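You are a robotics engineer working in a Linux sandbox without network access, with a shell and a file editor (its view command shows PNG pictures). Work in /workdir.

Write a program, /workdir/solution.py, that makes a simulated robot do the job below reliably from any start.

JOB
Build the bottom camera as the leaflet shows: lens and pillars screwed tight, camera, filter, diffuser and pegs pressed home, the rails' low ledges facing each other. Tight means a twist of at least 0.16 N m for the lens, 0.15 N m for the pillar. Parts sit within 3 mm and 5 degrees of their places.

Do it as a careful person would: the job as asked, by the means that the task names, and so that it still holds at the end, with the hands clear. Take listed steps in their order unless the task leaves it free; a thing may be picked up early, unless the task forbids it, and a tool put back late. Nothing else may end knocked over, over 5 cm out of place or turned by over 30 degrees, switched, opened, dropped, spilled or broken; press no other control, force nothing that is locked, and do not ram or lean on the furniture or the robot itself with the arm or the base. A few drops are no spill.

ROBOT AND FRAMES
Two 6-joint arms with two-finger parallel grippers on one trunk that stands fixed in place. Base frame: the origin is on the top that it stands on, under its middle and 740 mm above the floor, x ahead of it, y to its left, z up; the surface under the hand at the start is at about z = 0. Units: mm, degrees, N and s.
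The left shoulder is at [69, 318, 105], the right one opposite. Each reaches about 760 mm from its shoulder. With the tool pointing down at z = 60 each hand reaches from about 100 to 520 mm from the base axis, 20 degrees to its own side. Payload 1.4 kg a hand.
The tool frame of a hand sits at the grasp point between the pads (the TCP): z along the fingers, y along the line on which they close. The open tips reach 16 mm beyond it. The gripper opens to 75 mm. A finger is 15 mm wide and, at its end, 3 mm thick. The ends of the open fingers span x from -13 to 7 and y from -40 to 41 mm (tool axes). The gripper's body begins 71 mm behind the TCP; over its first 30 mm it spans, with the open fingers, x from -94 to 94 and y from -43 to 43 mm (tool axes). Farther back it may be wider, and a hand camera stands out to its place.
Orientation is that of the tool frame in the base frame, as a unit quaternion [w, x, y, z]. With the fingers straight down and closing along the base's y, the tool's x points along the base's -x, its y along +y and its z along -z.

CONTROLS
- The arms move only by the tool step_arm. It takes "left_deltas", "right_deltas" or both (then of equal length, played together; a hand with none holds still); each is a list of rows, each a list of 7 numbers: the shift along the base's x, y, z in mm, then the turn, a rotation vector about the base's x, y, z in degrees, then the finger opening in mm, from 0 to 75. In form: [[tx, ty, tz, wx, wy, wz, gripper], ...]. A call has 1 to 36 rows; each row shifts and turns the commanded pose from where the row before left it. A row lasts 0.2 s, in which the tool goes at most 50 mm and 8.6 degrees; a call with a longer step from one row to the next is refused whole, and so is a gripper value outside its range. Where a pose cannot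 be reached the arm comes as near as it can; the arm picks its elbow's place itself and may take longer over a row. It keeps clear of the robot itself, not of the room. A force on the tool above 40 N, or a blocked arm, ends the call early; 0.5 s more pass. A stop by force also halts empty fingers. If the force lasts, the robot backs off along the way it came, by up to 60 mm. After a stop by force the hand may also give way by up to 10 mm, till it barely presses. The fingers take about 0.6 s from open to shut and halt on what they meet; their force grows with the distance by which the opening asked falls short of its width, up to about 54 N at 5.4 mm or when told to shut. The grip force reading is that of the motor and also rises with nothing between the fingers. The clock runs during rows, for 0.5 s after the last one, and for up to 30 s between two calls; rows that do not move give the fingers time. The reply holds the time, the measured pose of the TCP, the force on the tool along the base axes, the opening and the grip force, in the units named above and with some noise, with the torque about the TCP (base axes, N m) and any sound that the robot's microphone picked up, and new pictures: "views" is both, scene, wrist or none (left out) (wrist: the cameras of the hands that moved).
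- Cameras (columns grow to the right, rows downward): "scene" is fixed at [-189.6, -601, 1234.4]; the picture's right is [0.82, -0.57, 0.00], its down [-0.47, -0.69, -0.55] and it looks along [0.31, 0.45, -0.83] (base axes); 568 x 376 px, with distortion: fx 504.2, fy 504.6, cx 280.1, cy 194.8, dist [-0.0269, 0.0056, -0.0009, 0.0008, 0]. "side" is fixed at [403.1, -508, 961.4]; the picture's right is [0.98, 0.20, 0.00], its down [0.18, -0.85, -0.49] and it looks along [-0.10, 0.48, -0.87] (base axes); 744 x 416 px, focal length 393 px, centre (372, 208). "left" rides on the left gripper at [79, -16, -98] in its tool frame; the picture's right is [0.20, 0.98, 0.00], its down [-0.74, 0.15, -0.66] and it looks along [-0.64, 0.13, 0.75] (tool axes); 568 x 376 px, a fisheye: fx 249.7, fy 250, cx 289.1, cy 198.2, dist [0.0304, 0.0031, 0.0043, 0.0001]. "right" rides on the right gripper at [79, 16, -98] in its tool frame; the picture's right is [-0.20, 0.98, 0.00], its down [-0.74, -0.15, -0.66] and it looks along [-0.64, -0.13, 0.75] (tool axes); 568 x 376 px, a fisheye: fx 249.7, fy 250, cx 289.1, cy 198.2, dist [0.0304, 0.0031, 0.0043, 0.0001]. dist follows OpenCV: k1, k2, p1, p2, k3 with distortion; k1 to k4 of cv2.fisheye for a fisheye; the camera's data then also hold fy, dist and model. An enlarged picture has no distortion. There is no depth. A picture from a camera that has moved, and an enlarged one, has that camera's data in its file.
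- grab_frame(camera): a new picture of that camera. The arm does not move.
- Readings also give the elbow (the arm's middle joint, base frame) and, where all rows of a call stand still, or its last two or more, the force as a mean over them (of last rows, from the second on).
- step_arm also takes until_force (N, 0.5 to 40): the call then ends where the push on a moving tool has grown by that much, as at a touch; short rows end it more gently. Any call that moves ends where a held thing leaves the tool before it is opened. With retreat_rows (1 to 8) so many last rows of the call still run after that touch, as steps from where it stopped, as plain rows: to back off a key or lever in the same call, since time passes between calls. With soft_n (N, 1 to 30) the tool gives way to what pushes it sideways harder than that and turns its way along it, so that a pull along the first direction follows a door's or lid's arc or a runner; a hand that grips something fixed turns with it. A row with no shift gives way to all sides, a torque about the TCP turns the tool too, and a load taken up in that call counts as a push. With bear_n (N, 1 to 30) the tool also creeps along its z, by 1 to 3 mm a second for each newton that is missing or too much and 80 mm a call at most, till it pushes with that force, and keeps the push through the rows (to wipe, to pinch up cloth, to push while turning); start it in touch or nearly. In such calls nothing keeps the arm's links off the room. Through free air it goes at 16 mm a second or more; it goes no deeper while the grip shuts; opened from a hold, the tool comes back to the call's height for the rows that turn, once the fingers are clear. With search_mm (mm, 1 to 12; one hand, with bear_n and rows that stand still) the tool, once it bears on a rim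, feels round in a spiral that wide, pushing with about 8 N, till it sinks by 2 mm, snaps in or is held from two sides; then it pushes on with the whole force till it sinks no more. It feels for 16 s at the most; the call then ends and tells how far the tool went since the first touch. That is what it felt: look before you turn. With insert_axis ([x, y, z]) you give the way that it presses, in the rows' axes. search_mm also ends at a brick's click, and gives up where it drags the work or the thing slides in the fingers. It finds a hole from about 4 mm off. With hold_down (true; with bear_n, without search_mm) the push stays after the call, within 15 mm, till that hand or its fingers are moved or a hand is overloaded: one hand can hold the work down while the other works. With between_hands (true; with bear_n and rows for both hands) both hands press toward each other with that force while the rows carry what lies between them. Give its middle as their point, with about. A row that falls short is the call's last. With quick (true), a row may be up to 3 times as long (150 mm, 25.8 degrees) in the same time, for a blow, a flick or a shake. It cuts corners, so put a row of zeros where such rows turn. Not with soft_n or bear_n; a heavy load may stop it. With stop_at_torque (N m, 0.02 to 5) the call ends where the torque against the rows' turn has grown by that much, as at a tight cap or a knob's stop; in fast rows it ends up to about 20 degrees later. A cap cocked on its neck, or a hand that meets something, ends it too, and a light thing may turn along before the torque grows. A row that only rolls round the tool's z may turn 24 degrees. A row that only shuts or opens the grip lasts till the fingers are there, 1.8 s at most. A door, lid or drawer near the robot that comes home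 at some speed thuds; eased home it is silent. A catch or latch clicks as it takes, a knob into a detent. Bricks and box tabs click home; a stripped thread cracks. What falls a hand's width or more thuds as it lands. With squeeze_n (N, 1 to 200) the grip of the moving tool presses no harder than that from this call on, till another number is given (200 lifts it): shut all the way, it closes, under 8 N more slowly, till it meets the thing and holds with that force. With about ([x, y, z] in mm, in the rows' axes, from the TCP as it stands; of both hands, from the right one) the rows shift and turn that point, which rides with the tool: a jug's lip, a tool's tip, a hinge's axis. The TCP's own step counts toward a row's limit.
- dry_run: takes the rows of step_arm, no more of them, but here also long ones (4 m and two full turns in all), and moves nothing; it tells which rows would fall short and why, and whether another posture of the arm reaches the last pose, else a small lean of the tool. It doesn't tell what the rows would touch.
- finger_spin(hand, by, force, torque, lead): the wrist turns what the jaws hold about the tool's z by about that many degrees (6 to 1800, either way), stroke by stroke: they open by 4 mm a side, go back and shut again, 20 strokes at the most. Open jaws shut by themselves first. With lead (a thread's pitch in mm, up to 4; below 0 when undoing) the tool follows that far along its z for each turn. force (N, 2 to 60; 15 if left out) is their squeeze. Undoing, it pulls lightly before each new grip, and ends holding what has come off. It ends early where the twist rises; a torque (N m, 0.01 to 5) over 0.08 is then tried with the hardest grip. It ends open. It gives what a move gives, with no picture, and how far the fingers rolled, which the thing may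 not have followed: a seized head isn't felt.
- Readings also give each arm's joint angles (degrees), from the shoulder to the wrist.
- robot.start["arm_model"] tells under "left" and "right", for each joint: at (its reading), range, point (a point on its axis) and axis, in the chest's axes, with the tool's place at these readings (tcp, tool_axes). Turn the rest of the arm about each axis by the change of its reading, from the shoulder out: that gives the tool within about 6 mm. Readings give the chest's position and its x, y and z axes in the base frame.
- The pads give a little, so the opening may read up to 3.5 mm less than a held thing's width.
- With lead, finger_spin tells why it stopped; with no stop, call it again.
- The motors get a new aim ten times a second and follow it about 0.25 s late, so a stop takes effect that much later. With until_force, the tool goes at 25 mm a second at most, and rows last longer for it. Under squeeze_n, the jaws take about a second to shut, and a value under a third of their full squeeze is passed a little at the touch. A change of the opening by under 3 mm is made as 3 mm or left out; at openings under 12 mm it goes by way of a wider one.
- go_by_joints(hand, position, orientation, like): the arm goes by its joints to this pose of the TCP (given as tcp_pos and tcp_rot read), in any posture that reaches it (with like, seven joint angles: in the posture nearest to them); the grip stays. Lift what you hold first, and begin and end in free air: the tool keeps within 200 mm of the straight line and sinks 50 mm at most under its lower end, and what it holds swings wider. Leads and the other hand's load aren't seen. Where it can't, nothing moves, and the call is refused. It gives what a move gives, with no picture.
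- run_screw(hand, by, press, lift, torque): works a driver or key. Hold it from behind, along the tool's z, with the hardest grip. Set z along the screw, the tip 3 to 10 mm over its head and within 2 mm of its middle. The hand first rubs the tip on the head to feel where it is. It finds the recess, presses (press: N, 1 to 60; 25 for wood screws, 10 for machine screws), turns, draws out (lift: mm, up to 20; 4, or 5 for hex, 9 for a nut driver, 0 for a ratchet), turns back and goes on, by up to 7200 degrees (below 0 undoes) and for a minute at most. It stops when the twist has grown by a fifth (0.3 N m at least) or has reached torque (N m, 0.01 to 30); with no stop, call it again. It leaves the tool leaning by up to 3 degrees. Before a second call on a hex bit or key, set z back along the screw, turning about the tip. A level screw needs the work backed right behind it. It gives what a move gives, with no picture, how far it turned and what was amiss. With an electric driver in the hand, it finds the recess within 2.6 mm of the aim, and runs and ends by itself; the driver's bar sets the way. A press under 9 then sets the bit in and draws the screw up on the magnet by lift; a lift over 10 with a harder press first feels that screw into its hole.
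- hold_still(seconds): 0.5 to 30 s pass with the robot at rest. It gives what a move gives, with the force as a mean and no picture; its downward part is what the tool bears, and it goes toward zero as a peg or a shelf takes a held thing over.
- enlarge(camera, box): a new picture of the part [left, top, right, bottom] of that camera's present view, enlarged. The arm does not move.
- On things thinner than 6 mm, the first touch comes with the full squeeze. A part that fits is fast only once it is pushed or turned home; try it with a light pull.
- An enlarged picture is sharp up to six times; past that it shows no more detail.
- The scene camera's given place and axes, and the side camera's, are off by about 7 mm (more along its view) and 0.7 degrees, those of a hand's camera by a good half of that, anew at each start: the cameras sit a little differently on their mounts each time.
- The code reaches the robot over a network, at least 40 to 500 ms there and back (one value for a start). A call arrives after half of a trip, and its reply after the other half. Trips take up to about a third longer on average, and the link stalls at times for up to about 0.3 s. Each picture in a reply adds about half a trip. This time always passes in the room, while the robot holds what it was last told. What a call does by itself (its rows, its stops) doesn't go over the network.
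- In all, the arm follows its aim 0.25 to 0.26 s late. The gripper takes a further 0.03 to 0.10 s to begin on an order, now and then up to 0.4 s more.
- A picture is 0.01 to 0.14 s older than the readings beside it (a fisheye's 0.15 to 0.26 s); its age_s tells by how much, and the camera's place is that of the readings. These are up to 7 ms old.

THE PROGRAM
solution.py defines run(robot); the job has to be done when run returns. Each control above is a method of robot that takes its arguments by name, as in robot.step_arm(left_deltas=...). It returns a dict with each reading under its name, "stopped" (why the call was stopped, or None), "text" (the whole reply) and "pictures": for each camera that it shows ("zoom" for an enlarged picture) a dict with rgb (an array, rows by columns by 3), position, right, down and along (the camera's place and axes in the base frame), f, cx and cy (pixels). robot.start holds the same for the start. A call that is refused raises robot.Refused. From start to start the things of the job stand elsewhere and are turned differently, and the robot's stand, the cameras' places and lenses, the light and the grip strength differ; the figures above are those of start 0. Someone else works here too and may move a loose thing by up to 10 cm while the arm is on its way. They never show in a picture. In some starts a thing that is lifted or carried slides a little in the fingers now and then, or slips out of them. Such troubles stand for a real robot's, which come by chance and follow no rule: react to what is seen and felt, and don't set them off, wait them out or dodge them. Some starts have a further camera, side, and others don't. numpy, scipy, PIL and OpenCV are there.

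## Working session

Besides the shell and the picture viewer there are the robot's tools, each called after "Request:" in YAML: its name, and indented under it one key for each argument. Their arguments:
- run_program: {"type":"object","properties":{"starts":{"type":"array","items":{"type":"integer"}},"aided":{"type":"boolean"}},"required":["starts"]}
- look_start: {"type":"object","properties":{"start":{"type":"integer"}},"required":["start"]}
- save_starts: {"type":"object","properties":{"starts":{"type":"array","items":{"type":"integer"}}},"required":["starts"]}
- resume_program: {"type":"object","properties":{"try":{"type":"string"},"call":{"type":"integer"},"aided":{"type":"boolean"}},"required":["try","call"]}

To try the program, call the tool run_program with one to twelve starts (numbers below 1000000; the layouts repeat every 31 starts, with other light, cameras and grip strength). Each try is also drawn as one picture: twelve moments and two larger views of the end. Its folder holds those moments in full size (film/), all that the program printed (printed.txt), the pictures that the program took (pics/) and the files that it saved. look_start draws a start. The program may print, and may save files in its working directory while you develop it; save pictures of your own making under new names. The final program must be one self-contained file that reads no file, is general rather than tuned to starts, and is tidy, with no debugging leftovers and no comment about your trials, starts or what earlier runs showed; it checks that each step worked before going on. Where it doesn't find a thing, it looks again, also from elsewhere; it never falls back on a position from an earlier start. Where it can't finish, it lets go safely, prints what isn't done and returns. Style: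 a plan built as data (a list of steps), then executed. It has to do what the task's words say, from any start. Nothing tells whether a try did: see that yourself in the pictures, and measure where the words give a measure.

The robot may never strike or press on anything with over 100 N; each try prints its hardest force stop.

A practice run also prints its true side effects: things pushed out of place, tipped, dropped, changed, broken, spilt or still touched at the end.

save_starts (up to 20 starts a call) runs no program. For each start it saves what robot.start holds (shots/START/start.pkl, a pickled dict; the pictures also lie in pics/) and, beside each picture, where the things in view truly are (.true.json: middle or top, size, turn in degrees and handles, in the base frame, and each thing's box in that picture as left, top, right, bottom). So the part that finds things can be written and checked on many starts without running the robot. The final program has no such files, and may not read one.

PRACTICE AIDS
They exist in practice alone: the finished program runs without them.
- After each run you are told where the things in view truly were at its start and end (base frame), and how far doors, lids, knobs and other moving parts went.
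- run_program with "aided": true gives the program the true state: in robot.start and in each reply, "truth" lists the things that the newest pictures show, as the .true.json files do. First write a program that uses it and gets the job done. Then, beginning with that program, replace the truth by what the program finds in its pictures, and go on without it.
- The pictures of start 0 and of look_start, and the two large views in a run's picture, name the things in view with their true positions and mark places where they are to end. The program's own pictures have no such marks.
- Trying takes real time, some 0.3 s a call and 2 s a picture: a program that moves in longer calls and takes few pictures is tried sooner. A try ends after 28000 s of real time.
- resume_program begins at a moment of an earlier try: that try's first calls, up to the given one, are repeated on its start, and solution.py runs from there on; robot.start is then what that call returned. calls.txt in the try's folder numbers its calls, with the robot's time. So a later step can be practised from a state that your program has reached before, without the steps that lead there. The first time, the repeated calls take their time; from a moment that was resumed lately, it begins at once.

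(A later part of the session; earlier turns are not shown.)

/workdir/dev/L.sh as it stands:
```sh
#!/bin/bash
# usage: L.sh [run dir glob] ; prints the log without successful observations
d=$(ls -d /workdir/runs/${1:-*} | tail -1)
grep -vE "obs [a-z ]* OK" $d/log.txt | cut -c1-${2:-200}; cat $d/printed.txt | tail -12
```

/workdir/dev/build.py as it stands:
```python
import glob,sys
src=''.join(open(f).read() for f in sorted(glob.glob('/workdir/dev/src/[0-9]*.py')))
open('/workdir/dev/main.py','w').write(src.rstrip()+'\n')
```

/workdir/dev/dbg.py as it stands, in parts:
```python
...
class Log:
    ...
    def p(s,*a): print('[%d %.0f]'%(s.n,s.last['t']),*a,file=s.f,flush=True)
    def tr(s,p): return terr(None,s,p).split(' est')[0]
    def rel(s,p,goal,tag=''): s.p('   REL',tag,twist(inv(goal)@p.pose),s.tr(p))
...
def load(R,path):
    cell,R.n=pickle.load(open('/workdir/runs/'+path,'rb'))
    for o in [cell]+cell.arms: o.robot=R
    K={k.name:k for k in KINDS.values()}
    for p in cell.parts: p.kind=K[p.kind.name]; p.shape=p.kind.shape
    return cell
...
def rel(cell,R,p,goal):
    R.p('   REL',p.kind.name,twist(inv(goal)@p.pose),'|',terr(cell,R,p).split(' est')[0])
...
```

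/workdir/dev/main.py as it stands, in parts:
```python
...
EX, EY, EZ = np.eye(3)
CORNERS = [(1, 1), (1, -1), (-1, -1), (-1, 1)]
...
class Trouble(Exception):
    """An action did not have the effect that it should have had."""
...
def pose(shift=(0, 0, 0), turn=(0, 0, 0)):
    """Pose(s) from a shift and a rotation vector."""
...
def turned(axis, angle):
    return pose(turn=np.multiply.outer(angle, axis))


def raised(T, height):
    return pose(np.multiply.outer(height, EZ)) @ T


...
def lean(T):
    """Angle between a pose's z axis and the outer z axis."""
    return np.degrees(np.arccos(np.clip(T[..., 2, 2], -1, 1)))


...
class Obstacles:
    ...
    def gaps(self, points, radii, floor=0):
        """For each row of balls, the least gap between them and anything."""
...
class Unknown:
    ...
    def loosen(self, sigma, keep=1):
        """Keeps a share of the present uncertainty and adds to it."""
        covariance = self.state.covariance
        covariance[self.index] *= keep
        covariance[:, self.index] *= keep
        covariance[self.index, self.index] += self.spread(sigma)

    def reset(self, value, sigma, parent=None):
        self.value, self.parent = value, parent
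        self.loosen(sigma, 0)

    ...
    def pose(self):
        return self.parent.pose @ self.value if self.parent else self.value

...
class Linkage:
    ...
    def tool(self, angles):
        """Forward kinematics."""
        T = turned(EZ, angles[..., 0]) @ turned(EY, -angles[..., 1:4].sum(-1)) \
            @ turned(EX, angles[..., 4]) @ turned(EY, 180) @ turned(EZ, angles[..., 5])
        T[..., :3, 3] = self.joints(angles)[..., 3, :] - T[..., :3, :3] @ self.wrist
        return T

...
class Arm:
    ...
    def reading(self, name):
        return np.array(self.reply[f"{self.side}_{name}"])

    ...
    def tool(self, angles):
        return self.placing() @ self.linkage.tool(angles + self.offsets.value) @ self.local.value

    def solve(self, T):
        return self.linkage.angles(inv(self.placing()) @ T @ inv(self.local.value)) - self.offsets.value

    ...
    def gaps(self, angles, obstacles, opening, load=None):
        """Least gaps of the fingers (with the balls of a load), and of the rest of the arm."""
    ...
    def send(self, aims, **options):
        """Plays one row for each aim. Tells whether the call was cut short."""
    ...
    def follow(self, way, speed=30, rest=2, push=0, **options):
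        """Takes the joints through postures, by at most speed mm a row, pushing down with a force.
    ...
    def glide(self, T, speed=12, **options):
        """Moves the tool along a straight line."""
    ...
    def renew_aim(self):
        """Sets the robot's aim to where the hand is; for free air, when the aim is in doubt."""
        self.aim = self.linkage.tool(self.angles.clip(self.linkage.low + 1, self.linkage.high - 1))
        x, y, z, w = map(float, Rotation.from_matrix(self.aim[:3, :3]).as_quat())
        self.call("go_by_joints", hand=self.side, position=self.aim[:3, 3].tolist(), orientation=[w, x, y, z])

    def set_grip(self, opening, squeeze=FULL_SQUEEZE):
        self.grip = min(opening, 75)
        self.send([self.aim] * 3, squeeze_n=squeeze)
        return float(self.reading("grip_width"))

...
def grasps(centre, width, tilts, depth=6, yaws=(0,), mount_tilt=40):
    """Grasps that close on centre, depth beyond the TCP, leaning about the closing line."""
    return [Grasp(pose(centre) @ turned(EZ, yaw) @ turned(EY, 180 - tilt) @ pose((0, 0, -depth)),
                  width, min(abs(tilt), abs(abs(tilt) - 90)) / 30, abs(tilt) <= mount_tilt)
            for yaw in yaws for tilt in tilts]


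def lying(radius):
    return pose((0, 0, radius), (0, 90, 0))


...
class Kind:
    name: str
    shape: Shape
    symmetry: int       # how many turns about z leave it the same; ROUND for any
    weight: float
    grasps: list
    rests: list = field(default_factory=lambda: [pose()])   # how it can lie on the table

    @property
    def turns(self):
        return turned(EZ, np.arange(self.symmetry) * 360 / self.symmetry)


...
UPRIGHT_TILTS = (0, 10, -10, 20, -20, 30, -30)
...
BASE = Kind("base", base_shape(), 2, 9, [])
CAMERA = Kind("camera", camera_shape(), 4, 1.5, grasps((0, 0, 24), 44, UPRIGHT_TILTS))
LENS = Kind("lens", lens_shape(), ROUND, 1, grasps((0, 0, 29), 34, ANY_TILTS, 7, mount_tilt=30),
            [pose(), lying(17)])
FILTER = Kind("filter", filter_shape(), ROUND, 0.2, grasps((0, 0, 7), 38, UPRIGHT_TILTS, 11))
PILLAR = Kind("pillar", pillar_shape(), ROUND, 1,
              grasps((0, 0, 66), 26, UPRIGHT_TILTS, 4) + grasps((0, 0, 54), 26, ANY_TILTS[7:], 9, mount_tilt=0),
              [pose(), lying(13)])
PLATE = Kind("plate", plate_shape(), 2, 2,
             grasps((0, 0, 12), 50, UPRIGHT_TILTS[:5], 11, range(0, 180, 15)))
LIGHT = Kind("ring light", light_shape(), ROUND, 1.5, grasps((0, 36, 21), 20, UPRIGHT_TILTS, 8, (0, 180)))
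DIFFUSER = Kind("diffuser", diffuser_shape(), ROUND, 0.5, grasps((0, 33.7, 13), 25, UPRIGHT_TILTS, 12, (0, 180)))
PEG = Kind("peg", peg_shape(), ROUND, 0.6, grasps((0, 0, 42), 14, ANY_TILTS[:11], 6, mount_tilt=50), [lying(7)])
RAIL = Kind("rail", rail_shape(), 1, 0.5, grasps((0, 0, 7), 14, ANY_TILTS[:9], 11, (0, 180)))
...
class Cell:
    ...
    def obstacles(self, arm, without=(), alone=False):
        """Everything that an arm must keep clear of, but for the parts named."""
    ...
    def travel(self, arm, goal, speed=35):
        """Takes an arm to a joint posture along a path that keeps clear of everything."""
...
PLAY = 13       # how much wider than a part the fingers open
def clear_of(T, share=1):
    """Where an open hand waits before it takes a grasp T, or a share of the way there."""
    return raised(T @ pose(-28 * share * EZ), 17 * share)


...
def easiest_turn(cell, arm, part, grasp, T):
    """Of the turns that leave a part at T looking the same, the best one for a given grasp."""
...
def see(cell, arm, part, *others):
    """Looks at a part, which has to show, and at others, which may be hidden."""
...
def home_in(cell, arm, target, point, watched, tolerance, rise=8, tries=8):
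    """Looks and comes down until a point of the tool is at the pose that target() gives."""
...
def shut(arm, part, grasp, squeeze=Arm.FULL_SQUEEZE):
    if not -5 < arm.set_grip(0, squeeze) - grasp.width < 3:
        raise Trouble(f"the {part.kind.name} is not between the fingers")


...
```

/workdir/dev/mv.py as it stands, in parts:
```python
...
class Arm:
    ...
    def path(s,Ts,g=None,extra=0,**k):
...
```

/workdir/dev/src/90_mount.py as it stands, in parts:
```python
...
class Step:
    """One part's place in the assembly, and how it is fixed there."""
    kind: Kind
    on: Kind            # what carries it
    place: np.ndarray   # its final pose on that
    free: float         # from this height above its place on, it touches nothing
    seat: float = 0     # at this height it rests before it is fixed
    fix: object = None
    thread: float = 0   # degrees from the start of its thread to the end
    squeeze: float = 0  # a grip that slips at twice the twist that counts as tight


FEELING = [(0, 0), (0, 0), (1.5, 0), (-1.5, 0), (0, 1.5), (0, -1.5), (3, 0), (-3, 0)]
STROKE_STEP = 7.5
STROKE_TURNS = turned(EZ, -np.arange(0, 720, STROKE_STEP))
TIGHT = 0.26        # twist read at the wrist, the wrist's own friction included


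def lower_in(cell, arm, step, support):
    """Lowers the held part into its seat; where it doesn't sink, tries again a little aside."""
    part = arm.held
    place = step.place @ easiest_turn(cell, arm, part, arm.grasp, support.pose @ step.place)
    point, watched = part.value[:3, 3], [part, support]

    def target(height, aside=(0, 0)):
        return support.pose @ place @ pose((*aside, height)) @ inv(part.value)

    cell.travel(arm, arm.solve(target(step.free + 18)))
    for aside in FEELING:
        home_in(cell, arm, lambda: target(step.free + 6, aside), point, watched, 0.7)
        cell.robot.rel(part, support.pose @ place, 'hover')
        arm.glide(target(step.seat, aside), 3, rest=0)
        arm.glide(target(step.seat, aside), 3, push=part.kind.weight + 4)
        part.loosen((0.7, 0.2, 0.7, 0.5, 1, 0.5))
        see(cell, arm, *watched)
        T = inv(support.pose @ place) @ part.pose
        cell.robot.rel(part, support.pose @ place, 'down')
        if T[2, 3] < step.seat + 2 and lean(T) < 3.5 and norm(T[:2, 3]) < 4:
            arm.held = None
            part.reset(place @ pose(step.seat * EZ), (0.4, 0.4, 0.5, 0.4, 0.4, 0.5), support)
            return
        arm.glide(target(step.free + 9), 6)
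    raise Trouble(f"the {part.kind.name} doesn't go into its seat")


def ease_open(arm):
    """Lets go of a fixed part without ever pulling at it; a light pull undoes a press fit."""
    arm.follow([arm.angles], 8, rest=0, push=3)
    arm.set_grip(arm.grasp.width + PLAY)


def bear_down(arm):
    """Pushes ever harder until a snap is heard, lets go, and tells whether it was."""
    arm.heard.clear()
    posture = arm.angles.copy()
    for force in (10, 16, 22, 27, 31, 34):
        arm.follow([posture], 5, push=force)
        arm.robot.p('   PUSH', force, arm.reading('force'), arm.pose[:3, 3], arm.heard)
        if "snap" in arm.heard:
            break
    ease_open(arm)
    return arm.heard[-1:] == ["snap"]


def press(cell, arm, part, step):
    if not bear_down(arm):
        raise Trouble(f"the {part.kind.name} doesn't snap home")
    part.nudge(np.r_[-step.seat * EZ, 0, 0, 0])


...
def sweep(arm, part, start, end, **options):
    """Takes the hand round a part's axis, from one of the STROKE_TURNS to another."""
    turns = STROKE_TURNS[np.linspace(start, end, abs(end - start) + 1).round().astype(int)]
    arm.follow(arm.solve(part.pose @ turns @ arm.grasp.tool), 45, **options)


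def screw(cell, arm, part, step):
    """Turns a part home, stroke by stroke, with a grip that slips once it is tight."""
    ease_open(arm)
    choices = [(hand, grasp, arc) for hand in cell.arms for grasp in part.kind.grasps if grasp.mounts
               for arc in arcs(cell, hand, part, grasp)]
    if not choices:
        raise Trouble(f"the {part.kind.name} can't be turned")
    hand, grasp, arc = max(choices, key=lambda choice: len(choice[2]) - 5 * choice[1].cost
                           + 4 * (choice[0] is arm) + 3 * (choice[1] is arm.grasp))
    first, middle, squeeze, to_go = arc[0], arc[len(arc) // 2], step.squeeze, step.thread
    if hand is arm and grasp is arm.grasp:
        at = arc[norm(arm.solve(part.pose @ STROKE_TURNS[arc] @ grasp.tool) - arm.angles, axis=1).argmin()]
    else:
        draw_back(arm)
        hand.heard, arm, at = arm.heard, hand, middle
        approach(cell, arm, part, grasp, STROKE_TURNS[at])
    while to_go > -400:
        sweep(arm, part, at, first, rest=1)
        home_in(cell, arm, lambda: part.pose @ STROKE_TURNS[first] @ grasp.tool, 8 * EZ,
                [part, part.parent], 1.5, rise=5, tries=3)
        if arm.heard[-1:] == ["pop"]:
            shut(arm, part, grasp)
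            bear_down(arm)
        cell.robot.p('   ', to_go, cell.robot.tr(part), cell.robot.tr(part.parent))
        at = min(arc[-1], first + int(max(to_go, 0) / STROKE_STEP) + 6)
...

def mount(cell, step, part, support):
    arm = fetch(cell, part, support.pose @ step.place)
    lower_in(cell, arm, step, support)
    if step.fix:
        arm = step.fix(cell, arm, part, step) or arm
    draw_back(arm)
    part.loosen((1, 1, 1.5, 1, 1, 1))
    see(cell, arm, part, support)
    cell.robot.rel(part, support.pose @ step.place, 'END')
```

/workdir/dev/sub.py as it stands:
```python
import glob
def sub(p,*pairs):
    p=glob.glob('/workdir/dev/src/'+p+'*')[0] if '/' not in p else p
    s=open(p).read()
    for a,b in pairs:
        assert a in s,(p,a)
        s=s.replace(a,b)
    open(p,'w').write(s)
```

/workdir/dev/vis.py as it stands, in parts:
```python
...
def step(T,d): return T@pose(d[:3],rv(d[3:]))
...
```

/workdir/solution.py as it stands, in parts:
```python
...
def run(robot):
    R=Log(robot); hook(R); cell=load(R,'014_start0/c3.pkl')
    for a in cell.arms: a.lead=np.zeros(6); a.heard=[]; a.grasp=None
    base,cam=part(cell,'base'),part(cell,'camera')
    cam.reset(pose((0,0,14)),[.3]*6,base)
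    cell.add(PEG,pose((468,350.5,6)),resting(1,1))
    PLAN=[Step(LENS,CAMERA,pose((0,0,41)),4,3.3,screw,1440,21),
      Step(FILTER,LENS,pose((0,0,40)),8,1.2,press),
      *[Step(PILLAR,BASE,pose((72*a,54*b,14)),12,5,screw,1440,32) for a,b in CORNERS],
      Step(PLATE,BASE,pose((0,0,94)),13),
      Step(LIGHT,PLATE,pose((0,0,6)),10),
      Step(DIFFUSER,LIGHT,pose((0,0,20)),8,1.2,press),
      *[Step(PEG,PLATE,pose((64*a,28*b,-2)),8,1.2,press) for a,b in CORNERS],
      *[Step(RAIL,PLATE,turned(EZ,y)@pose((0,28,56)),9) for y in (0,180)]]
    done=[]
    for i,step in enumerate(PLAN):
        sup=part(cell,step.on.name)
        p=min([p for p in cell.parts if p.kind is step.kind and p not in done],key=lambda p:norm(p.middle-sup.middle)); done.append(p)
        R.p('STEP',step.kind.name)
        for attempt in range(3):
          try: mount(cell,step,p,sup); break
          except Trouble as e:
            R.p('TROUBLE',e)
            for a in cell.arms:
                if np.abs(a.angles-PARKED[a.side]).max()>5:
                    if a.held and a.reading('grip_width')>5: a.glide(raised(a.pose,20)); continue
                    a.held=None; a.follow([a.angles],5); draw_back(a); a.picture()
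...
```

View /workdir/start0/pics/000_scene.png

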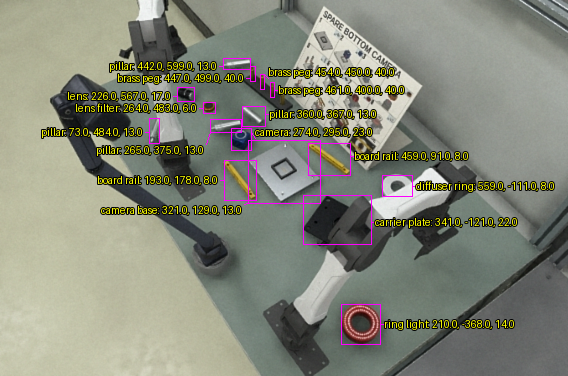

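```bash
cd /workdir/dev; cp /tmp/e1.py e1.py; python e1.py; cat > e1.py <<'EOF'
from sub import sub
sub('5_parts',
('''    rests: list = field(default_factory=lambda: [pose()])   # how it can lie on the table
''','''    rests: list = field(default_factory=lambda: [pose()])   # how it can lie on the table
    top: tuple = None   # height of the face that the fingertips press on, and their opening
'''),
('''grasps((0, 0, 24), 44, UPRIGHT_TILTS))''','''grasps((0, 0, 24), 44, UPRIGHT_TILTS), top=(45, 27))'''),
('''            [pose(), lying(17)])''','''            [pose(), lying(17)], top=(48, 23))'''),
('''UPRIGHT_TILTS, 11))
PILLAR''','''UPRIGHT_TILTS, 11), top=(12, 30))
PILLAR'''),
('''UPRIGHT_TILTS, 12, (0, 180)))''','''UPRIGHT_TILTS, 12, (0, 180)),
                top=(16, 60))'''),
('''mount_tilt=50), [lying(7)])''','''mount_tilt=50), [lying(7)],
           top=(58, 8))'''))
sub('90_mount',
('''    squeeze: float = 0  # a grip that slips at twice the twist that counts as tight
''','''    squeezes: tuple = ()    # grips to run it down, and to tighten it: one that slips past tight
'''),
('''FEELING = [(0, 0), (0, 0), (1.5, 0), (-1.5, 0), (0, 1.5), (0, -1.5), (3, 0), (-3, 0)]
''','''MODE = ['search']
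'''))
s=open('src/90_mount.py').read()
a=s.index('def lower_in'); b=s.index('def ease_open')
s=s[:a]+'''def lower_in(cell, arm, step, support):
    """Lowers the held part into its seat; where it doesn't sink, feels round for it."""
    part = arm.held
    place = step.place @ easiest_turn(cell, arm, part, arm.grasp, support.pose @ step.place)
    point, watched = part.value[:3, 3], [part, support]

    def target(height, aside=(0, 0)):
        return raised(pose((*aside, 0)) @ support.pose @ place, height) @ inv(part.value)

    def seated():
        part.loosen((0.7, 0.2, 0.7, 0.5, 1, 0.5))
        see(cell, arm, *watched)
        T = inv(support.pose @ place) @ part.pose
        cell.robot.rel(part, support.pose @ place, 'down')
        return T[2, 3] < step.seat + 2.5 and lean(T) < 4 and norm(T[:2, 3]) < 5

    cell.travel(arm, arm.solve(target(step.free + 18)))
    for attempt in range(4):
        off = MODE[1] if len(MODE) > 1 and not attempt else (0, 0)
        home_in(cell, arm, lambda: target(step.free + 6, off), point, watched, 0.7)
        cell.robot.rel(part, support.pose @ place, 'hover')
        arm.glide(target(step.seat, off), 3, rest=0)
        arm.glide(target(step.seat, off), 3, push=part.kind.weight + 3)
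        done = seated()
        if not done and MODE[0] == 'search':
            arm.send([arm.aim] * 2, bear_n=5, search_mm=5, insert_axis=[0, 0, -1])
            cell.robot.rel(part, support.pose @ place, 'searched')
            arm.renew_aim()
            done = seated()
        elif not done:
            for radius in (1.5, 3, 4.5):
                ring = radius * turned(EZ, np.arange(0, 361, 30))[:, :2, 0]
                arm.follow(arm.solve(np.array([target(step.seat + 2, off + aside) for aside in ring])), 3, push=3)
                cell.robot.rel(part, support.pose @ place, 'ring')
                if (inv(support.pose @ place) @ part.pose)[2, 3] < step.seat + 3:
                    break
            arm.glide(target(step.seat), 3, push=part.kind.weight + 3)
            done = seated()
        if done:
            arm.held = None
            part.reset(place @ pose(step.seat * EZ), (0.4, 0.4, 0.5, 0.4, 0.4, 0.5), support)
            return
        arm.glide(raised(arm.pose, 6), 4)
    raise Trouble(f"the {part.kind.name} doesn't go into its seat")


'''+s[b:]
open('src/90_mount.py','w').write(s)
sub('90_mount',
('''def press(cell, arm, part, step):
    if not bear_down(arm):
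        raise Trouble(f"the {part.kind.name} doesn't snap home")
''','''def press_top(cell, arm, part):
    """Presses on a part with the fingertips; the open hand is round the part before and after."""
    height, opening = part.kind.top
    around = inv(part.pose) @ arm.pose
    tips = around.copy()
    tips[:3, 3] = height * EZ - tips[:3, :3] @ (1, 0, 14)
    arm.glide(raised(part.pose @ pose((0, 0, tips[2, 3] - around[2, 3])) @ around, 10), 8)
    arm.set_grip(opening)
    home_in(cell, arm, lambda: raised(part.pose @ tips, 7), 14 * EZ, [part], 1.2, rise=6, tries=4)
    arm.glide(part.pose @ tips, 3)
    snapped = bear_down(arm)
    arm.glide(raised(arm.pose, 8), 6)
    arm.set_grip(arm.grasp.width + PLAY)
    return snapped


def press(cell, arm, part, step):
    snapped = bear_down(arm)
    ease_open(arm)
    if not (snapped and arm.heard[-1] == "snap" or press_top(cell, arm, part)):
        raise Trouble(f"the {part.kind.name} doesn't snap home")
'''),
('''    """Pushes ever harder until a snap is heard, lets go, and tells whether it was."""''','''    """Pushes ever harder until a snap is heard, and tells whether it was."""'''),
('''            break
    ease_open(arm)
''','''            break
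'''),
('''arm.grasp.tool), 45, **options)''','''arm.grasp.tool), 45, **options)'''),
('''    first, middle, squeeze, to_go = arc[0], arc[len(arc) // 2], step.squeeze, step.thread''','''    first, middle, (light, firm), to_go = arc[0], arc[len(arc) // 2], step.squeezes, step.thread'''))
s=open('src/90_mount.py').read()
a=s.index('    while to_go > -400'); b=s.index('def mount')
s=s[:a]+'''    while to_go > -700:
        if to_go <= 0 and arm.heard[-1:] == ["pop"]:
            sweep(arm, part, at, middle)
            at = middle
            if not press_top(cell, arm, part):
                raise Trouble(f"what carries the {part.kind.name} has come loose")
            arm.glide(part.pose @ STROKE_TURNS[at] @ grasp.tool, 6)
        start = first if to_go > 0 else max(first, middle - 4)
        sweep(arm, part, at, start, rest=1)
        home_in(cell, arm, lambda: part.pose @ STROKE_TURNS[start] @ grasp.tool, 8 * EZ,
                [part, part.parent], 1.5, rise=5, tries=3)
        cell.robot.p('   ', to_go, cell.robot.tr(part), cell.robot.tr(part.parent))
        at = min(arc[-1], start + max(int(to_go / STROKE_STEP) + 2, 8))
        shut(arm, part, grasp, light if to_go > 0 else firm)
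        sweep(arm, part, start, at, rest=3, push=4 if to_go > 0 else 8, gently=True)
        felt = arm.reading("wrist_torque")[2]
        arm.robot.p('   STROKE', at - start, felt, arm.reading('force'), arm.heard[-2:])
        ease_open(arm)
        if to_go <= 0 and felt > TIGHT and arm.heard[-1:] != ["pop"]:
            return arm
        to_go -= (at - start) * STROKE_STEP
        part.value[2, 3] = step.place[2, 3] + step.seat * max(0, to_go / step.thread)
        part.loosen((0, 0, 0.5, 0, 0, 0))
    raise Trouble(f"the {part.kind.name} doesn't get tight")


'''+s[b:]
s=s.replace("TIGHT = 0.26 ","TIGHT = 0.32 ")
open('src/90_mount.py','w').write(s)
EOF
python e1.py; python build.py; cd ..; python - <<'EOF'
s=open('solution.py').read()
a=s.index("    PLAN=["); b=s.index("      Step(PLATE")
s=s[:a]+'''    PLAN=[*[Step(PILLAR,BASE,pose((72*a,54*b,14)),12,5) for a,b in CORNERS],
'''+s[b:]
s=s.replace("pose((0,0,94)),13)","pose((0,0,99)),13)")
s=s.replace("        R.p('STEP',step.kind.name)","        main.MODE[:]=[('search',np.array([2.5,2.])),('ring',np.array([2.5,2.])),('search',np.array([-3,0.])),('ring',np.array([0,-3.]))][i] if i<4 else ['search']\n        R.p('STEP',step.kind.name,main.MODE)")
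open('solution.py','w').write(s)
EOF
python -c "import solution"
```

```text
(no output)
```

Request:
resume_program:
  try: "014_start0"
  call: 116
  aided: true

```text
start 0: the program ran to its end; ended at 680 s after 265 calls; force stops 0; side effects: none; picture: runs/028_start0/film.png
truly, at the start (base frame, mm): camera base middle [321.0, 129.0, 13.0], turned -90.0 degrees; carrier plate middle [341.0, -121.0, 22.0], turned -67.0 degrees; ring light middle [210.0, -368.0, 14.0], turned 118.0 degrees; board rail middle [193.0, 178.0, 8.0], turned -90.0 degrees; board rail middle [459.0, 91.0, 8.0], turned -78.0 degrees; camera middle [274.0, 295.0, 23.0], turned 29.0 degrees; lens middle [226.0, 567.0, 17.0], turned 123.0 degrees; lens filter middle [264.0, 483.0, 6.0], turned 12.0 degrees; pillar middle [265.0, 375.0, 13.0], turned 160.0 degrees; pillar middle [360.0, 367.0, 13.0], turned 99.0 degrees; pillar middle [73.0, 484.0, 13.0], turned -133.0 degrees; pillar middle [442.0, 599.0, 13.0], turned 156.0 degrees; diffuser ring middle [559.0, -111.0, 8.0], turned -87.0 degrees; brass peg middle [447.0, 499.0, 40.0], turned -82.0 degrees; brass peg middle [454.0, 450.0, 40.0], turned -82.0 degrees; brass peg middle [461.0, 400.0, 40.0], turned -82.0 degrees
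truly, at the end (base frame, mm): camera base middle [321.0, 129.0, 13.0], turned -90.0 degrees; carrier plate middle [341.0, -121.0, 22.0], turned -67.0 degrees; ring light middle [210.0, -368.0, 14.0], turned 118.0 degrees; board rail middle [193.0, 178.0, 8.0], turned -90.0 degrees; board rail middle [459.0, 91.0, 8.0], turned -78.0 degrees; camera middle [321.0, 129.0, 37.0], turned 1.0 degrees; lens filter middle [264.0, 483.0, 6.0], turned 12.0 degrees; pillar middle [267.0, 58.0, 66.0], turned 134.0 degrees; pillar middle [375.0, 57.0, 66.0], turned 136.0 degrees; pillar middle [267.0, 202.0, 66.0], turned 101.0 degrees; pillar middle [375.0, 201.0, 66.0], turned -105.0 degrees; diffuser ring middle [559.0, -111.0, 8.0], turned -87.0 degrees; brass peg middle [447.0, 499.0, 40.0], turned -82.0 degrees; brass peg middle [454.0, 450.0, 40.0], turned -82.0 degrees; brass peg middle [461.0, 400.0, 40.0], turned -82.0 degrees; brass peg middle [468.0, 351.0, 40.0], turned -82.0 degrees
```

```bash
cd /workdir; dev/L.sh | grep -v "miss" | head -120
```

```text
[116 183] STEP pillar ['search', array([2.5, 2. ])]
[116 183] ROUTE pillar [('left', 13, array([136., -54.,   0.,   0.,   0., -17.])), ('left', 3, array([374.,  56.,  14.,   0.,  -0., -90.]))] 9.9
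[152 252]      obs camera BAD q0.53 n97 s1 [ 0.03  0.09  0.57  0.17 -0.1  -0.06] 0.03s
[152 252]      obs diffuser BAD q0.50 n50 s2 [-0.23 -1.38  0.47 -0.01 -0.12 -0.05] 0.03s
[154 255]      obs camera BAD q0.48 n93 s1 [ 0.02  0.16  0.47  0.14 -0.05  0.06] 0.01s
[156 257]      obs camera BAD q0.45 n95 s2 [ 0.06  0.11  0.64 -0.07 -0.12  0.11] 0.02s
[158 260]      obs plate BAD q0.58 n223 s1 [ 0.45 -0.43 -0.14  0.04  0.18  0.  ] 0.02s
[158 260]      obs camera BAD q0.56 n79 s0 [-0.01 -0.01 -0.04 -0.06 -0.06  0.24] 0.02s
[160 262]      obs camera BAD q0.48 n94 s1 [ 0.12  0.01  0.36  0.02 -0.15  0.13] 0.02s
[162 265]      obs camera BAD q0.48 n94 s1 [ 0.03  0.04  0.3   0.14 -0.18  0.11] 0.02s
[162 265]    REL hover [ 0.37  3.51 17.18 -0.06 -0.01 -0.09] pillar [378, 60, 77] yaw 136 tilt 1 z [30, 123]
[165 270]      obs plate BAD q0.59 n260 s5 [-0.27 -0.43 -1.44  0.24  0.11 -0.18] 0.02s
[165 270]      obs camera BAD q0.45 n98 s0 [ 0.19  0.03  0.08  0.13 -0.19  0.06] 0.01s
[165 270]    REL down [ 0.83  3.78 12.82  0.21 -0.19  0.22] pillar [378, 60, 73] yaw 136 tilt 1 z [26, 119]
[166 288]    TEXT step_arm the left tool went since the first touch: [0.0, -2.2, 0.2]
[166 288]    REL searched [ 0.25  2.66 13.14  1.93  1.42  0.68] pillar [378, 59, 73] yaw 137 tilt 2 z [26, 120]
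[168 289]      obs plate BAD q0.59 n203 s2 [-0.09 -0.62 -0.22  0.04  0.34 -0.09] 0.02s
[168 289]      obs camera BAD q0.52 n81 s0 [-0.01 -0.06  0.05 -0.16 -0.11  0.22] 0.02s
[168 289]      obs diffuser BAD q0.52 n60 s0 [ 0.    0.29  0.21 -0.08 -0.08  0.03] 0.02s
[168 289]    REL down [ 0.35  4.61 13.3   2.07  1.71  0.89] pillar [378, 59, 73] yaw 137 tilt 2 z [26, 120]
[170 291]      obs plate BAD q0.56 n222 s2 [0.62 0.04 0.03 0.09 0.22 0.06] 0.02s
[170 291]      obs camera BAD q0.53 n86 s1 [ 0.15  0.07 -0.03 -0.11 -0.19  0.27] 0.01s
[172 294]      obs plate BAD q0.60 n272 s2 [-0.37 -0.6  -0.98  0.17  0.03 -0.14] 0.02s
[172 294]      obs camera BAD q0.43 n99 s1 [ 0.13 -0.02  0.33  0.05 -0.19  0.01] 0.03s
[174 297]      obs camera BAD q0.48 n100 s1 [ 0.15  0.03  0.29  0.03 -0.28  0.07] 0.02s
[176 300]      obs camera BAD q0.51 n97 s1 [ 0.21  0.03  0.43 -0.02 -0.32  0.09] 0.01s
[176 300]      obs diffuser BAD q0.44 n49 s0 [ 0.01  0.08  0.21 -0.02 -0.05  0.01] 0.02s
[176 300]    REL hover [-0.09  0.22 18.17  0.2   0.04 -0.05] pillar [374, 58, 78] yaw 136 tilt 2 z [31, 125]
[179 305]      obs plate BAD q0.58 n266 s3 [ 0.81  0.11 -0.7   0.13  0.11  0.17] 0.02s
[179 305]      obs camera BAD q0.45 n100 s2 [ 0.34  0.28  0.14 -0.04 -0.32 -0.05] 0.01s
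[179 305]    REL down [-0.06  0.08  5.42 -0.15  0.9   0.23] pillar [374, 57, 66] yaw 136 tilt 0 z [19, 112]
[182 310]      obs camera BAD q0.48 n88 s0 [ 0.    0.16  0.22  0.04  0.04 -0.1 ] 0.01s
[182 310]      obs diffuser BAD q0.48 n103 s1 [ 0.34 -0.53  0.21  0.04  0.02 -0.02] 0.02s
[182 310]    REL END [ 0.47 -0.    5.36  0.2  -0.82 45.  ] pillar [374, 57, 66] yaw 136 tilt 0 z [19, 112]
[182 310] CHECKPOINT d0
[182 310] STEP pillar ['ring', array([2.5, 2. ])]
[182 310] ROUTE pillar [('left', 11, array([382., 282.,   0.,   0.,   0., 113.])), ('left', 1, array([267.,  57.,  14.,  -0.,  -0., -90.]))] 10.1
[213 366]      obs peg BAD q0.59 n13 s0 [-0.24  0.23  0.01  0.02  0.01  0.07] 0.31s
[222 385]      obs diffuser BAD q0.50 n28 s2 [-0.04  0.3  -0.55  0.09 -0.21  0.02] 0.02s
[222 385]    REL hover [ 0.9   3.43 17.56 -0.1  -0.09  0.05] pillar [271, 59, 77] yaw 134 tilt 1 z [30, 124]
[225 389]      obs diffuser BAD q0.28 n25 s1 [ 0.05  0.3  -0.43  0.09 -0.17  0.03] 0.01s
[225 389]    REL down [-0.66  3.07 12.9  -0.04 -0.34 -0.29] pillar [270, 60, 72] yaw 134 tilt 0 z [26, 119]
[226 395]    REL ring [ 0.22  3.97 12.94 -0.26 -0.28 -0.04] pillar [270, 60, 72] yaw 134 tilt 1 z [26, 119]
[227 402]    REL ring [ 0.38  4.97 12.87  0.32 -0.25  0.23] pillar [270, 60, 72] yaw 134 tilt 0 z [26, 119]
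[228 408]    REL ring [ 0.21  4.72 12.67 -0.35 -0.05  0.03] pillar [270, 60, 72] yaw 134 tilt 1 z [26, 119]
[230 410]      obs diffuser BAD q0.31 n29 s2 [ 0.11  0.35 -0.55  0.11 -0.19  0.04] 0.02s
[230 410]    REL down [-0.32  3.08 12.73  0.33 -0.47 -0.05] pillar [270, 60, 72] yaw 134 tilt 0 z [26, 119]
[234 416]      obs diffuser BAD q0.43 n28 s1 [-0.04  0.31 -0.45  0.1  -0.2   0.02] 0.02s
[236 419]      obs diffuser BAD q0.52 n27 s2 [-0.02  0.32 -0.51  0.1  -0.21  0.02] 0.02s
[242 428]    REL hover [-0.39 -0.76 18.6  -0.1  -0.06 -0.03] pillar [268, 57, 78] yaw 134 tilt 1 z [31, 124]
[245 433]      obs camera BAD q0.58 n100 s0 [ 0.24 -0.04 -0.3  -0.1   0.04  0.07] 0.02s
[245 433]    REL down [-0.63 -0.58  6.03  0.36 -0.43 -0.28] pillar [267, 58, 66] yaw 134 tilt 0 z [19, 112]
[248 437]    REL END [ 0.45 -0.64  4.87 -0.15 -0.16 45.  ] pillar [267, 58, 66] yaw 134 tilt 0 z [19, 112]
[248 437] CHECKPOINT d1
[248 437] STEP pillar ['search', array([-3.,  0.])]
[248 437] ROUTE pillar [('left', 12, array([ 257.,  302.,    0.,   -0.,   -0., -115.])), ('left', 1, array([267., 201.,  14.,  -0.,  -0., -90.]))] 11.5
[250 446] RENEW [-16.22  -7.56   4.25   4.09   5.92  -9.12]
[290 512]    REL hover [-2.79  0.54 18.23 -0.08 -0.22 -0.32] pillar [265, 201, 78] yaw 100 tilt 0 z [31, 124]
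[293 516]    REL down [-1.26  0.47  6.39 -0.02 -0.46 -0.06] pillar [267, 202, 66] yaw 101 tilt 0 z [19, 112]
[296 521]    REL END [ -0.26  -1.03   5.93   0.3   -0.08 105.  ] pillar [267, 202, 66] yaw 101 tilt 0 z [19, 112]
[296 521] CHECKPOINT d2
[296 521] STEP pillar ['ring', array([ 0., -3.])]
[296 521] ROUTE pillar [('left', 10, array([211., 442.,   0.,   0.,   0., -68.])), ('left', 1, array([375., 201.,  14.,  -0.,  -0., -90.]))] 12.1
[333 594]      obs pillar BAD q0.50 n102 s5 [ 0.73  0.75 -0.42  0.67  0.22 -0.1 ] 0.03s
[333 594]      obs rail BAD q0.55 n85 s0 [ 0.11 -0.1  -0.07 -0.02 -0.08  0.01] 0.03s
[335 597]      obs pillar BAD q0.56 n102 s4 [ 0.34  0.78 -0.78  0.19  0.41 -0.07] 0.60s
[335 597]      obs rail BAD q0.56 n79 s0 [ 0.1  -0.    0.12 -0.05 -0.09  0.04] 0.03s
[337 600]      obs pillar BAD q0.49 n102 s4 [ 0.44  0.91 -0.22  0.59  0.25 -0.04] 0.60s
[337 600]      obs rail BAD q0.52 n82 s0 [ 0.07 -0.02  0.12 -0.06 -0.1   0.04] 0.03s
[337 600]    REL hover [ 2.24 -2.51 17.73  0.   -0.11  0.07] pillar [377, 197, 76] yaw -105 tilt 0 z [30, 123]
[340 605]      obs pillar BAD q0.53 n102 s7 [ 0.22  0.92 -1.2   0.41  0.65 -0.05] 0.59s
[340 605]      obs rail BAD q0.51 n83 s0 [ 0.22  0.04 -0.1   0.06 -0.03  0.08] 0.03s
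[340 605]    REL down [ 0.75 -2.16 13.61  0.21 -0.66  0.18] pillar [375, 197, 73] yaw -105 tilt 0 z [26, 119]
[341 613]    REL ring [ 1.33 -2.24 13.44 -0.07 -0.27  0.12] pillar [375, 197, 73] yaw -105 tilt 0 z [26, 119]
[342 618]    REL ring [ 1.52 -2.18 13.48 -0.25 -0.07  0.25] pillar [376, 197, 73] yaw -105 tilt 1 z [26, 119]
[343 624]    REL ring [ 1.36 -1.47 13.49 -0.06  0.1   0.27] pillar [376, 197, 73] yaw -105 tilt 1 z [26, 119]
[345 626]      obs pillar BAD q0.54 n104 s6 [ 0.22  0.96 -1.21  0.43  0.55 -0.07] 0.49s
[345 626]      obs rail BAD q0.52 n82 s0 [ 0.17  0.08  0.01  0.01 -0.05  0.1 ] 0.03s
[345 626]      obs plate BAD q0.60 n259 s1 [ 0.56  0.35 -0.17 -0.15  0.1   0.16] 0.04s
[345 626]    REL down [ 0.79 -1.81 13.7   0.06 -0.73  0.13] pillar [375, 198, 73] yaw -105 tilt 0 z [26, 119]
[347 629]      obs pillar BAD q0.50 n102 s5 [ 0.24  1.03 -0.63  0.61  0.45 -0.06] 0.02s
[347 629]      obs rail BAD q0.55 n84 s1 [ 0.11  0.01  0.22 -0.06 -0.13  0.07] 0.02s
[349 632]      obs pillar BAD q0.58 n102 s3 [ 0.33  0.43 -0.59 -0.    0.42 -0.04] 0.38s
[349 632]      obs rail BAD q0.59 n85 s0 [ 0.02 -0.19 -0.04 -0.05 -0.09 -0.09] 0.02s
[351 634]      obs pillar BAD q0.58 n102 s3 [ 0.25  0.61 -0.24 -0.03  0.41 -0.06] 0.38s
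[351 634]      obs rail BAD q0.56 n88 s0 [ 0.08 -0.02  0.09 -0.02 -0.08  0.01] 0.02s
[353 638]      obs pillar BAD q0.54 n102 s7 [ 0.45  0.81 -1.6   0.58  0.36 -0.02] 0.39s
[353 638]      obs rail BAD q0.54 n84 s0 [ 0.14 -0.04 -0.03 -0.03 -0.07  0.07] 0.02s
[355 640]      obs pillar BAD q0.53 n102 s6 [ 0.36  0.91 -1.31  0.6   0.34 -0.01] 0.39s
[355 640]      obs rail BAD q0.56 n86 s0 [ 0.09 -0.02  0.02 -0.01 -0.07  0.03] 0.02s
[357 644]      obs pillar BAD q0.54 n102 s6 [ 0.36  0.84 -1.44  0.51  0.33 -0.02] 0.37s
[357 644]      obs rail BAD q0.53 n86 s0 [ 0.1   0.01  0.12 -0.05 -0.09  0.06] 0.02s
[357 644]    REL hover [ 0.39  0.33 18.39 -0.13  0.06  0.33] pillar [377, 200, 77] yaw -105 tilt 1 z [30, 124]
[360 648]      obs pillar BAD q0.53 n104 s7 [ 0.49  1.   -0.94  0.65  0.56 -0.05] 0.36s
[360 648]      obs rail BAD q0.56 n78 s0 [ 0.09 -0.13 -0.08 -0.01 -0.07 -0.01] 0.02s
[360 648]    REL down [-1.16  0.87  6.91  0.41 -0.39  0.37] pillar [375, 201, 66] yaw -105 tilt 0 z [19, 112]
[363 654]      obs pillar BAD q0.58 n99 s7 [ 0.55  0.95 -0.99  0.    0.55 -0.15] 0.32s
[363 654]    REL END [-1.19 -0.17  6.36  0.31  0.01 60.  ] pillar [375, 201, 66] yaw -105 tilt 0 z [19, 112]
[363 654] CHECKPOINT d3
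[363 654] STEP plate ['search']
[363 654] ROUTE plate [('left', 13, array([321., 129.,  99.,  -0.,  -0., -90.]))] 4.0
[364 656] TROUBLE no free path
[369 664] plate [341, -121, 22] yaw -67 tilt 0 z [14, 30]
[369 664] ROUTE plate [('left', 13, array([321., 129.,  99.,  -0.,  -0., -90.]))] 4.0
[370 665] TROUBLE no free path
[375 672] plate [341, -121, 22] yaw -67 tilt 0 z [14, 30]
[375 672] ROUTE plate [('left', 13, array([321., 129.,  99.,  -0.,  -0., -90.]))] 4.0
[376 673] TROUBLE no free path
[381 680] plate [341, -121, 22] yaw -67 tilt 0 z [14, 30]
```

```bash
cd /workdir; grep -E "^(24[6-9]|25[0-2]|36[3-6]) " runs/028_start0/texts.txt | cut -c1-420; cat > /tmp/t.py <<'EOF'
import sys; sys.path.insert(0,'/workdir/dev')
from dbg import *
class F:
    def p(s,*a): print(*a)
R=F(); cell=load(R,'028_start0/d3.pkl'); a=cell.arms[0]; p=part(cell,'plate'); base=part(cell,'base')
g=p.kind.grasps[13]; turn=easiest_turn(cell,a,p,g,p.pose); q=a.solve(clear_of(p.pose@turn@g.tool)); print(a.angles,q,cell.arms[1].angles)
o=cell.obstacles(a); print(a.gaps(np.array([a.angles,q]),o,63))
for x in np.linspace(a.angles,q,12): print(x,a.gaps(x[None],o,63),a.tool(x)[:3,3])
print(a.linkage.low,a.linkage.high)
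EOF
python /tmp/t.py
```

```text
246 step_arm {'left_deltas': (3, [0.0, 0.0, 0.0, -0.0, -0.0, -0.0]), 'squeeze_n': 200} [] ('l', [47.0, 14.9, 0.0, 97.7, 63.6, 90.7, 3.1], [-0.9, -0.6, 1.4], [0.09, 0.0, 0.05], 39.0)
247 step_arm {'left_deltas': (10, [-2.4, 1.7, 59.3, -1.2, -1.2, -0.1])} [] ('l', [47.0, 13.9, 0.0, 89.1, 73.9, 90.7, 3.0], [-0.3, -0.5, -3.3], [0.0, -0.06, 0.01], 39.0)
248 enlarge {'camera': 'left'} []
249 step_arm {'left_deltas': (3, [0.0, 0.0, 0.0, 0.0, -0.0, 0.0]), 'squeeze_n': 200} [] ('l', [47.0, 13.9, 0.0, 89.0, 73.9, 90.7, 3.0], [-0.1, -0.3, -1.3], [0.01, -0.02, 0.0], 39.0)
250 step_arm {'left_deltas': (26, [-192.9, 364.1, -80.4, 0.2, -24.3, 93.3])} [] ('l', [-86.7, -34.0, 0.0, 144.4, 51.7, 68.6, -40.0], [2.3, 1.1, 0.4], [0.03, 0.05, 0.04], 39.0)
251 go_by_joints {'hand': 'left', 'position': [103.49999999999997, 462.1, 57.0], 'orientation': [0.23310702068938402, -0.3581644352223155, 0.9024143032696326, 0.05502526239448993]} [] ('l', [-86.9, -34.0, 0.0, 144.4, 51.9, 68.4, -40.5], [1.0, 0.2, 0.5], [-0.04, 0.02, -0.02], 39.0)
252 step_arm {'left_deltas': (4, [-27.5, -21.1, -6.4, 2.9, -3.3, 6.3])} [] ('l', [-89.1, -36.0, 0.0, 144.9, 51.8, 68.3, -40.7], [1.4, 1.1, 1.9], [0.03, 0.04, 0.04], 39.0)
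363 enlarge {'camera': 'left'} []
364 step_arm {'left_deltas': (3, [0.0, 0.0, 0.0, 0.0, -0.0, -0.0]), 'squeeze_n': 200} [] ('l', [17.2, 16.7, 0.0, 85.0, 75.0, 88.1, -11.5], [-0.6, 0.0, -2.9], [0.05, 0.0, 0.03], 63.1)
365 step_arm {'left_deltas': (3, [-1.8, -0.3, -1.6, 0.1, 0.7, -0.4])} [] ('l', [17.3, 16.7, 0.0, 85.0, 75.0, 88.2, -11.5], [-1.3, 1.3, -1.5], [0.03, -0.04, 0.05], 63.1)
366 step_arm {'left_deltas': (3, [0.0, 0.0, 0.0, -0.0, -0.0, 0.0]), 'squeeze_n': 200} [] ('l', [17.3, 16.7, 0.0, 84.9, 75.0, 88.2, -11.5], [0.0, 0.6, -2.1], [0.0, -0.05, 0.05], 63.1)
[-17.19  73.29 -71.37   1.39  -1.89  11.27] [-56.11  41.59 -33.13   6.28   6.81 -18.9 ] [-60.37 109.12 -99.12  30.47  -0.11   0.26]
(array([16.57, 30.  ]), array([28.86,  7.23]))
[-17.19  73.29 -71.37   1.39  -1.89  11.27] (array([16.57]), array([28.86])) [365.35 205.03 125.89]
[-20.72  70.41 -67.89   1.84  -1.09   8.52] (array([7.75]), array([27.18])) [374.32 179.7  124.29]
[-24.26  67.53 -64.41   2.28  -0.3    5.78] (array([13.52]), array([25.26])) [381.2  152.97 122.1 ]
[-27.8   64.65 -60.94   2.73   0.49   3.04] (array([19.24]), array([23.09])) [385.82 125.02 119.35]
[-31.34  61.77 -57.46   3.17   1.28   0.3 ] (array([0.55]), array([20.67])) [388.05  96.07 116.04]
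[-34.88  58.89 -53.99   3.62   2.07  -2.45] (array([3.66]), array([18.03])) [387.76  66.34 112.21]
[-38.42  56.   -50.51   4.06   2.86  -5.19] (array([12.27]), array([15.15])) [384.86  36.07 107.87]
[-41.96  53.12 -47.03   4.5    3.65  -7.93] (array([11.53]), array([12.05])) [379.28   5.51 103.05]
[-45.5   50.24 -43.56   4.95   4.44 -10.67] (array([26.11]), array([8.74])) [370.97 -25.09  97.77]
[-49.04  47.36 -40.08   5.39   5.23 -13.42] (array([30.]), array([5.23])) [359.91 -55.47  92.05]
[-52.57  44.48 -36.61   5.84   6.02 -16.16] (array([30.]), array([3.62])) [346.09 -85.35  85.92]
[-56.11  41.59 -33.13   6.28   6.81 -18.9 ] (array([30.]), array([7.23])) [ 329.56 -114.48   79.42]
[-173.01  -28.01 -161.23  -11.76  -88.   -118.01] [147.99 177.99  11.77 164.24  88.   117.99]
```

```bash
cd /workdir; grep -E "^(25[3-9]|26[0-9]) " runs/028_start0/texts.txt | grep -v enlarge| cut -c1-320; grep -A12 "RENEW" runs/028_start0/log.txt | cut -c1-200; grep -l dry_run runs/*/solution.py; grep -h "dry_run" runs/*/texts.txt runs/*/printed.txt| head -5 | cut -c1-900; python -c "
import pickle
s=pickle.load(open('shots/0/start.pkl','rb')); print(s['arm_model']['left']); print(s['text'][:1500])"
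```

```text
254 step_arm {'left_deltas': (10, [4.3, 10.2, -17.7, 1.2, 0.6, -0.6])} [] ('l', [-86.9, -33.2, 0.0, 147.8, 46.2, 69.3, -39.6], [1.9, 1.5, 2.4], [-0.1, 0.02, 0.04], 39.0)
256 step_arm {'left_deltas': (9, [3.2, 4.8, -20.6, -0.8, 1.0, 0.6])} [] ('l', [-85.5, -29.4, 0.0, 150.8, 39.1, 69.9, -38.1], [-1.8, 2.4, 1.4], [-0.02, -0.07, -0.06], 39.0)
257 go_by_joints {'hand': 'left', 'position': [105.6, 475.00000000000017, 21.399999999999977], 'orientation': [0.23000345007762696, -0.36200543012217806, 0.901013515304095, 0.06500097502193816]} [] ('l', [-85.6, -29.4, 0.0, 150.8, 39.1, 69.8, -38.2], [-0.6, -0.2, -1.1], [0.0, -0.01, 0.0], 39.0)
259 step_arm {'left_deltas': (13, [-20.9, -19.1, -9.2, 2.3, -2.7, 2.9])} [] ('l', [-98.8, -33.9, 0.0, 154.0, 43.9, 61.9, -49.2], [-2.0, 1.4, 2.3], [0.0, -0.05, -0.07], 39.0)
261 step_arm {'left_deltas': (8, [-0.1, -0.7, -1.6, 0.4, 0.5, 0.1])} [] ('l', [-98.6, -34.5, 0.0, 154.5, 44.0, 62.1, -49.6], [-3.1, 0.8, 1.1], [-0.01, -0.06, 0.0], 39.0)
262 go_by_joints {'hand': 'left', 'position': [85.1, 456.20000000000005, 17.099999999999994], 'orientation': [0.2659034945440429, -0.36786648869251054, 0.8886774686077221, 0.06497641783970984]} [] ('l', [-98.7, -34.5, 0.0, 154.5, 43.9, 62.1, -49.7], [-0.9, 0.2, -0.8], [0.01, -0.03, 0.0], 39.0)
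264 step_arm {'left_deltas': (3, [0.0, 0.0, 0.0, 0.0, -0.0, 0.0]), 'squeeze_n': 200} [] ('l', [-98.8, -34.6, 0.0, 154.5, 43.9, 62.1, -49.7], [0.6, 0.2, -0.3], [-0.04, 0.01, 0.01], 24.5)
265 step_arm {'left_deltas': (6, [-0.3, 5.3, 32.1, 1.9, -0.2, -0.0])} [] ('l', [-98.8, -36.9, 0.0, 149.9, 50.5, 62.3, -49.6], [0.5, 0.1, -3.6], [0.02, 0.03, -0.01], 24.5)
267 step_arm {'left_deltas': (31, [173.5, -167.2, 35.9, -121.8, -13.9, 16.7])} [] ('l', [-50.0, -1.0, 0.0, 144.4, 62.3, 38.8, 65.6], [-0.3, 0.5, -0.2], [0.01, -0.02, 0.09], 24.5)
269 step_arm {'left_deltas': (9, [3.7, 5.1, -17.7, 0.5, -1.7, 1.3])} [] ('l', [-50.3, 2.4, 0.0, 146.4, 56.9, 39.8, 65.1], [1.1, -0.1, -0.7], [0.04, 0.14, -0.02], 24.5)
[250 446] RENEW [-16.22  -7.56   4.25   4.09   5.92  -9.12]
[253 447]      obs pillar OK  q0.68 n105 s2 [ 0.63 -0.17  0.39 -0.36  0.35 -0.52] 0.10s
[255 450]      obs pillar OK  q0.69 n105 s2 [-0.87  0.34 -0.61 -0.33  0.26 -0.01] 0.15s
[255 450]       miss [20.96 10.95 26.22 -2.01  2.36 -4.96] sag [0. 0. 0. 0. 0. 0.]
[258 454]      obs pillar OK  q0.62 n108 s15 [ 3.34 -2.08 -0.74 -0.19  0.17 -3.1 ] 0.13s
[258 454]       miss [24.19 17.8   6.71 -2.19  2.27 -2.14] sag [0. 0. 0. 0. 0. 0.]
[260 458]      obs pillar OK  q0.76 n108 s1 [ 0.55 -0.67 -0.2  -0.12  0.13 -0.54] 0.11s
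[260 458]      obs lens OK  q0.85 n13 s1 [ 0.68 -0.91  0.18 -0.17 -0.14 -0.15] 0.26s
[260 458]       miss [ 0.34  1.01  2.94 -0.74 -1.23 -0.86] sag [-0.73  1.05 -0.84  0.83  0.95 -1.18]
[263 461]      obs pillar OK  q0.73 n108 s0 [-0.   -0.23 -0.06 -0.03  0.03 -0.03] 0.15s
[263 461]      obs lens OK  q0.74 n19 s0 [ 0.11  0.05  0.06 -0.11 -0.08 -0.26] 0.02s
[263 461]       miss [ 0.1  -0.45  2.03 -0.42 -0.83 -1.17] sag [0. 0. 0. 0. 0. 0.]
[266 465]      obs pillar OK  q0.66 n86 s0 [-0.09  0.38  0.39  0.01 -0.24  0.52] 0.13s
runs/004_start0/solution.py
{'at': [-62.55, 22.32, 0.0, 80.9, 77.26, 90.54, -61.41], 'range': [[-148.0, 173.0], [-88.0, 118.0], [0.0, 0.0], [2.0, 175.0], [-88.0, 88.0], [2.0, 178.0], [-118.0, 118.0]], 'point': [[60.0, 300.0, -40.9], [69.2, 317.7, 0.0], [69.2, 317.7, 0.0], [115.5, 406.7, 244.3], [231.8, 630.5, 246.7], [249.7, 665.0, 172.3], [231.0, 629.9, 137.4]], 'axis': [[0.0, 0.0, -1.0], [-0.8874, 0.461, 0.0], [0.0, 0.0, 0.0], [-0.8874, 0.461, 0.0], [-0.8874, 0.461, 0.0], [0.461, 0.8874, -0.0083], [0.0121, 0.003, 0.9999]], 'slides': [False, False, False, False, False, False, False], 'tcp': [185.4, 628.6, 6.9], 'tool_axes': [[-0.9997, -0.0197, 0.0122], [-0.0198, 0.9998, -0.0028], [-0.0121, -0.003, -0.9999]]}
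t: 0.0
left_tcp_pos: [185.5, 628.8, 112.0]
left_tcp_rot: [-0.006, -0.01, 1.0, -0.002]
left_force: [0.3, 0.0, -0.3]
left_wrist_torque: [-0.02, -0.02, 0.02]
left_grip_width: 75.0
left_grasp_force: 0.1
left_joint angles: [-62.5, 22.3, 0.0, 80.9, 77.3, 90.5, -61.4]
left_elbow: [114.9, 407.1, 348.9]
right_tcp_pos: [397.7, -295.6, 122.1]
right_tcp_rot: [-0.01, 0.004, 1.0, 0.004]
right_force: [-0.6, 0.2, 0.3]
right_wrist_torque: [0.0, 0.0, 0.01]
right_grip_width: 75.0
right_grasp_force: 0.0
right_joint angles: [0.4, 25.9, 0.0, 73.5, 81.8, 89.5, 0.8]
right_elbow: [195.0, -298.9, 342.0]
chest position: [0.2, 0.0, 104.8]
chest axes: [[1.0, 0.0, 0.0], [0.0, 1.0, 0.0], [0.0, 0.0, 1.0]]
```

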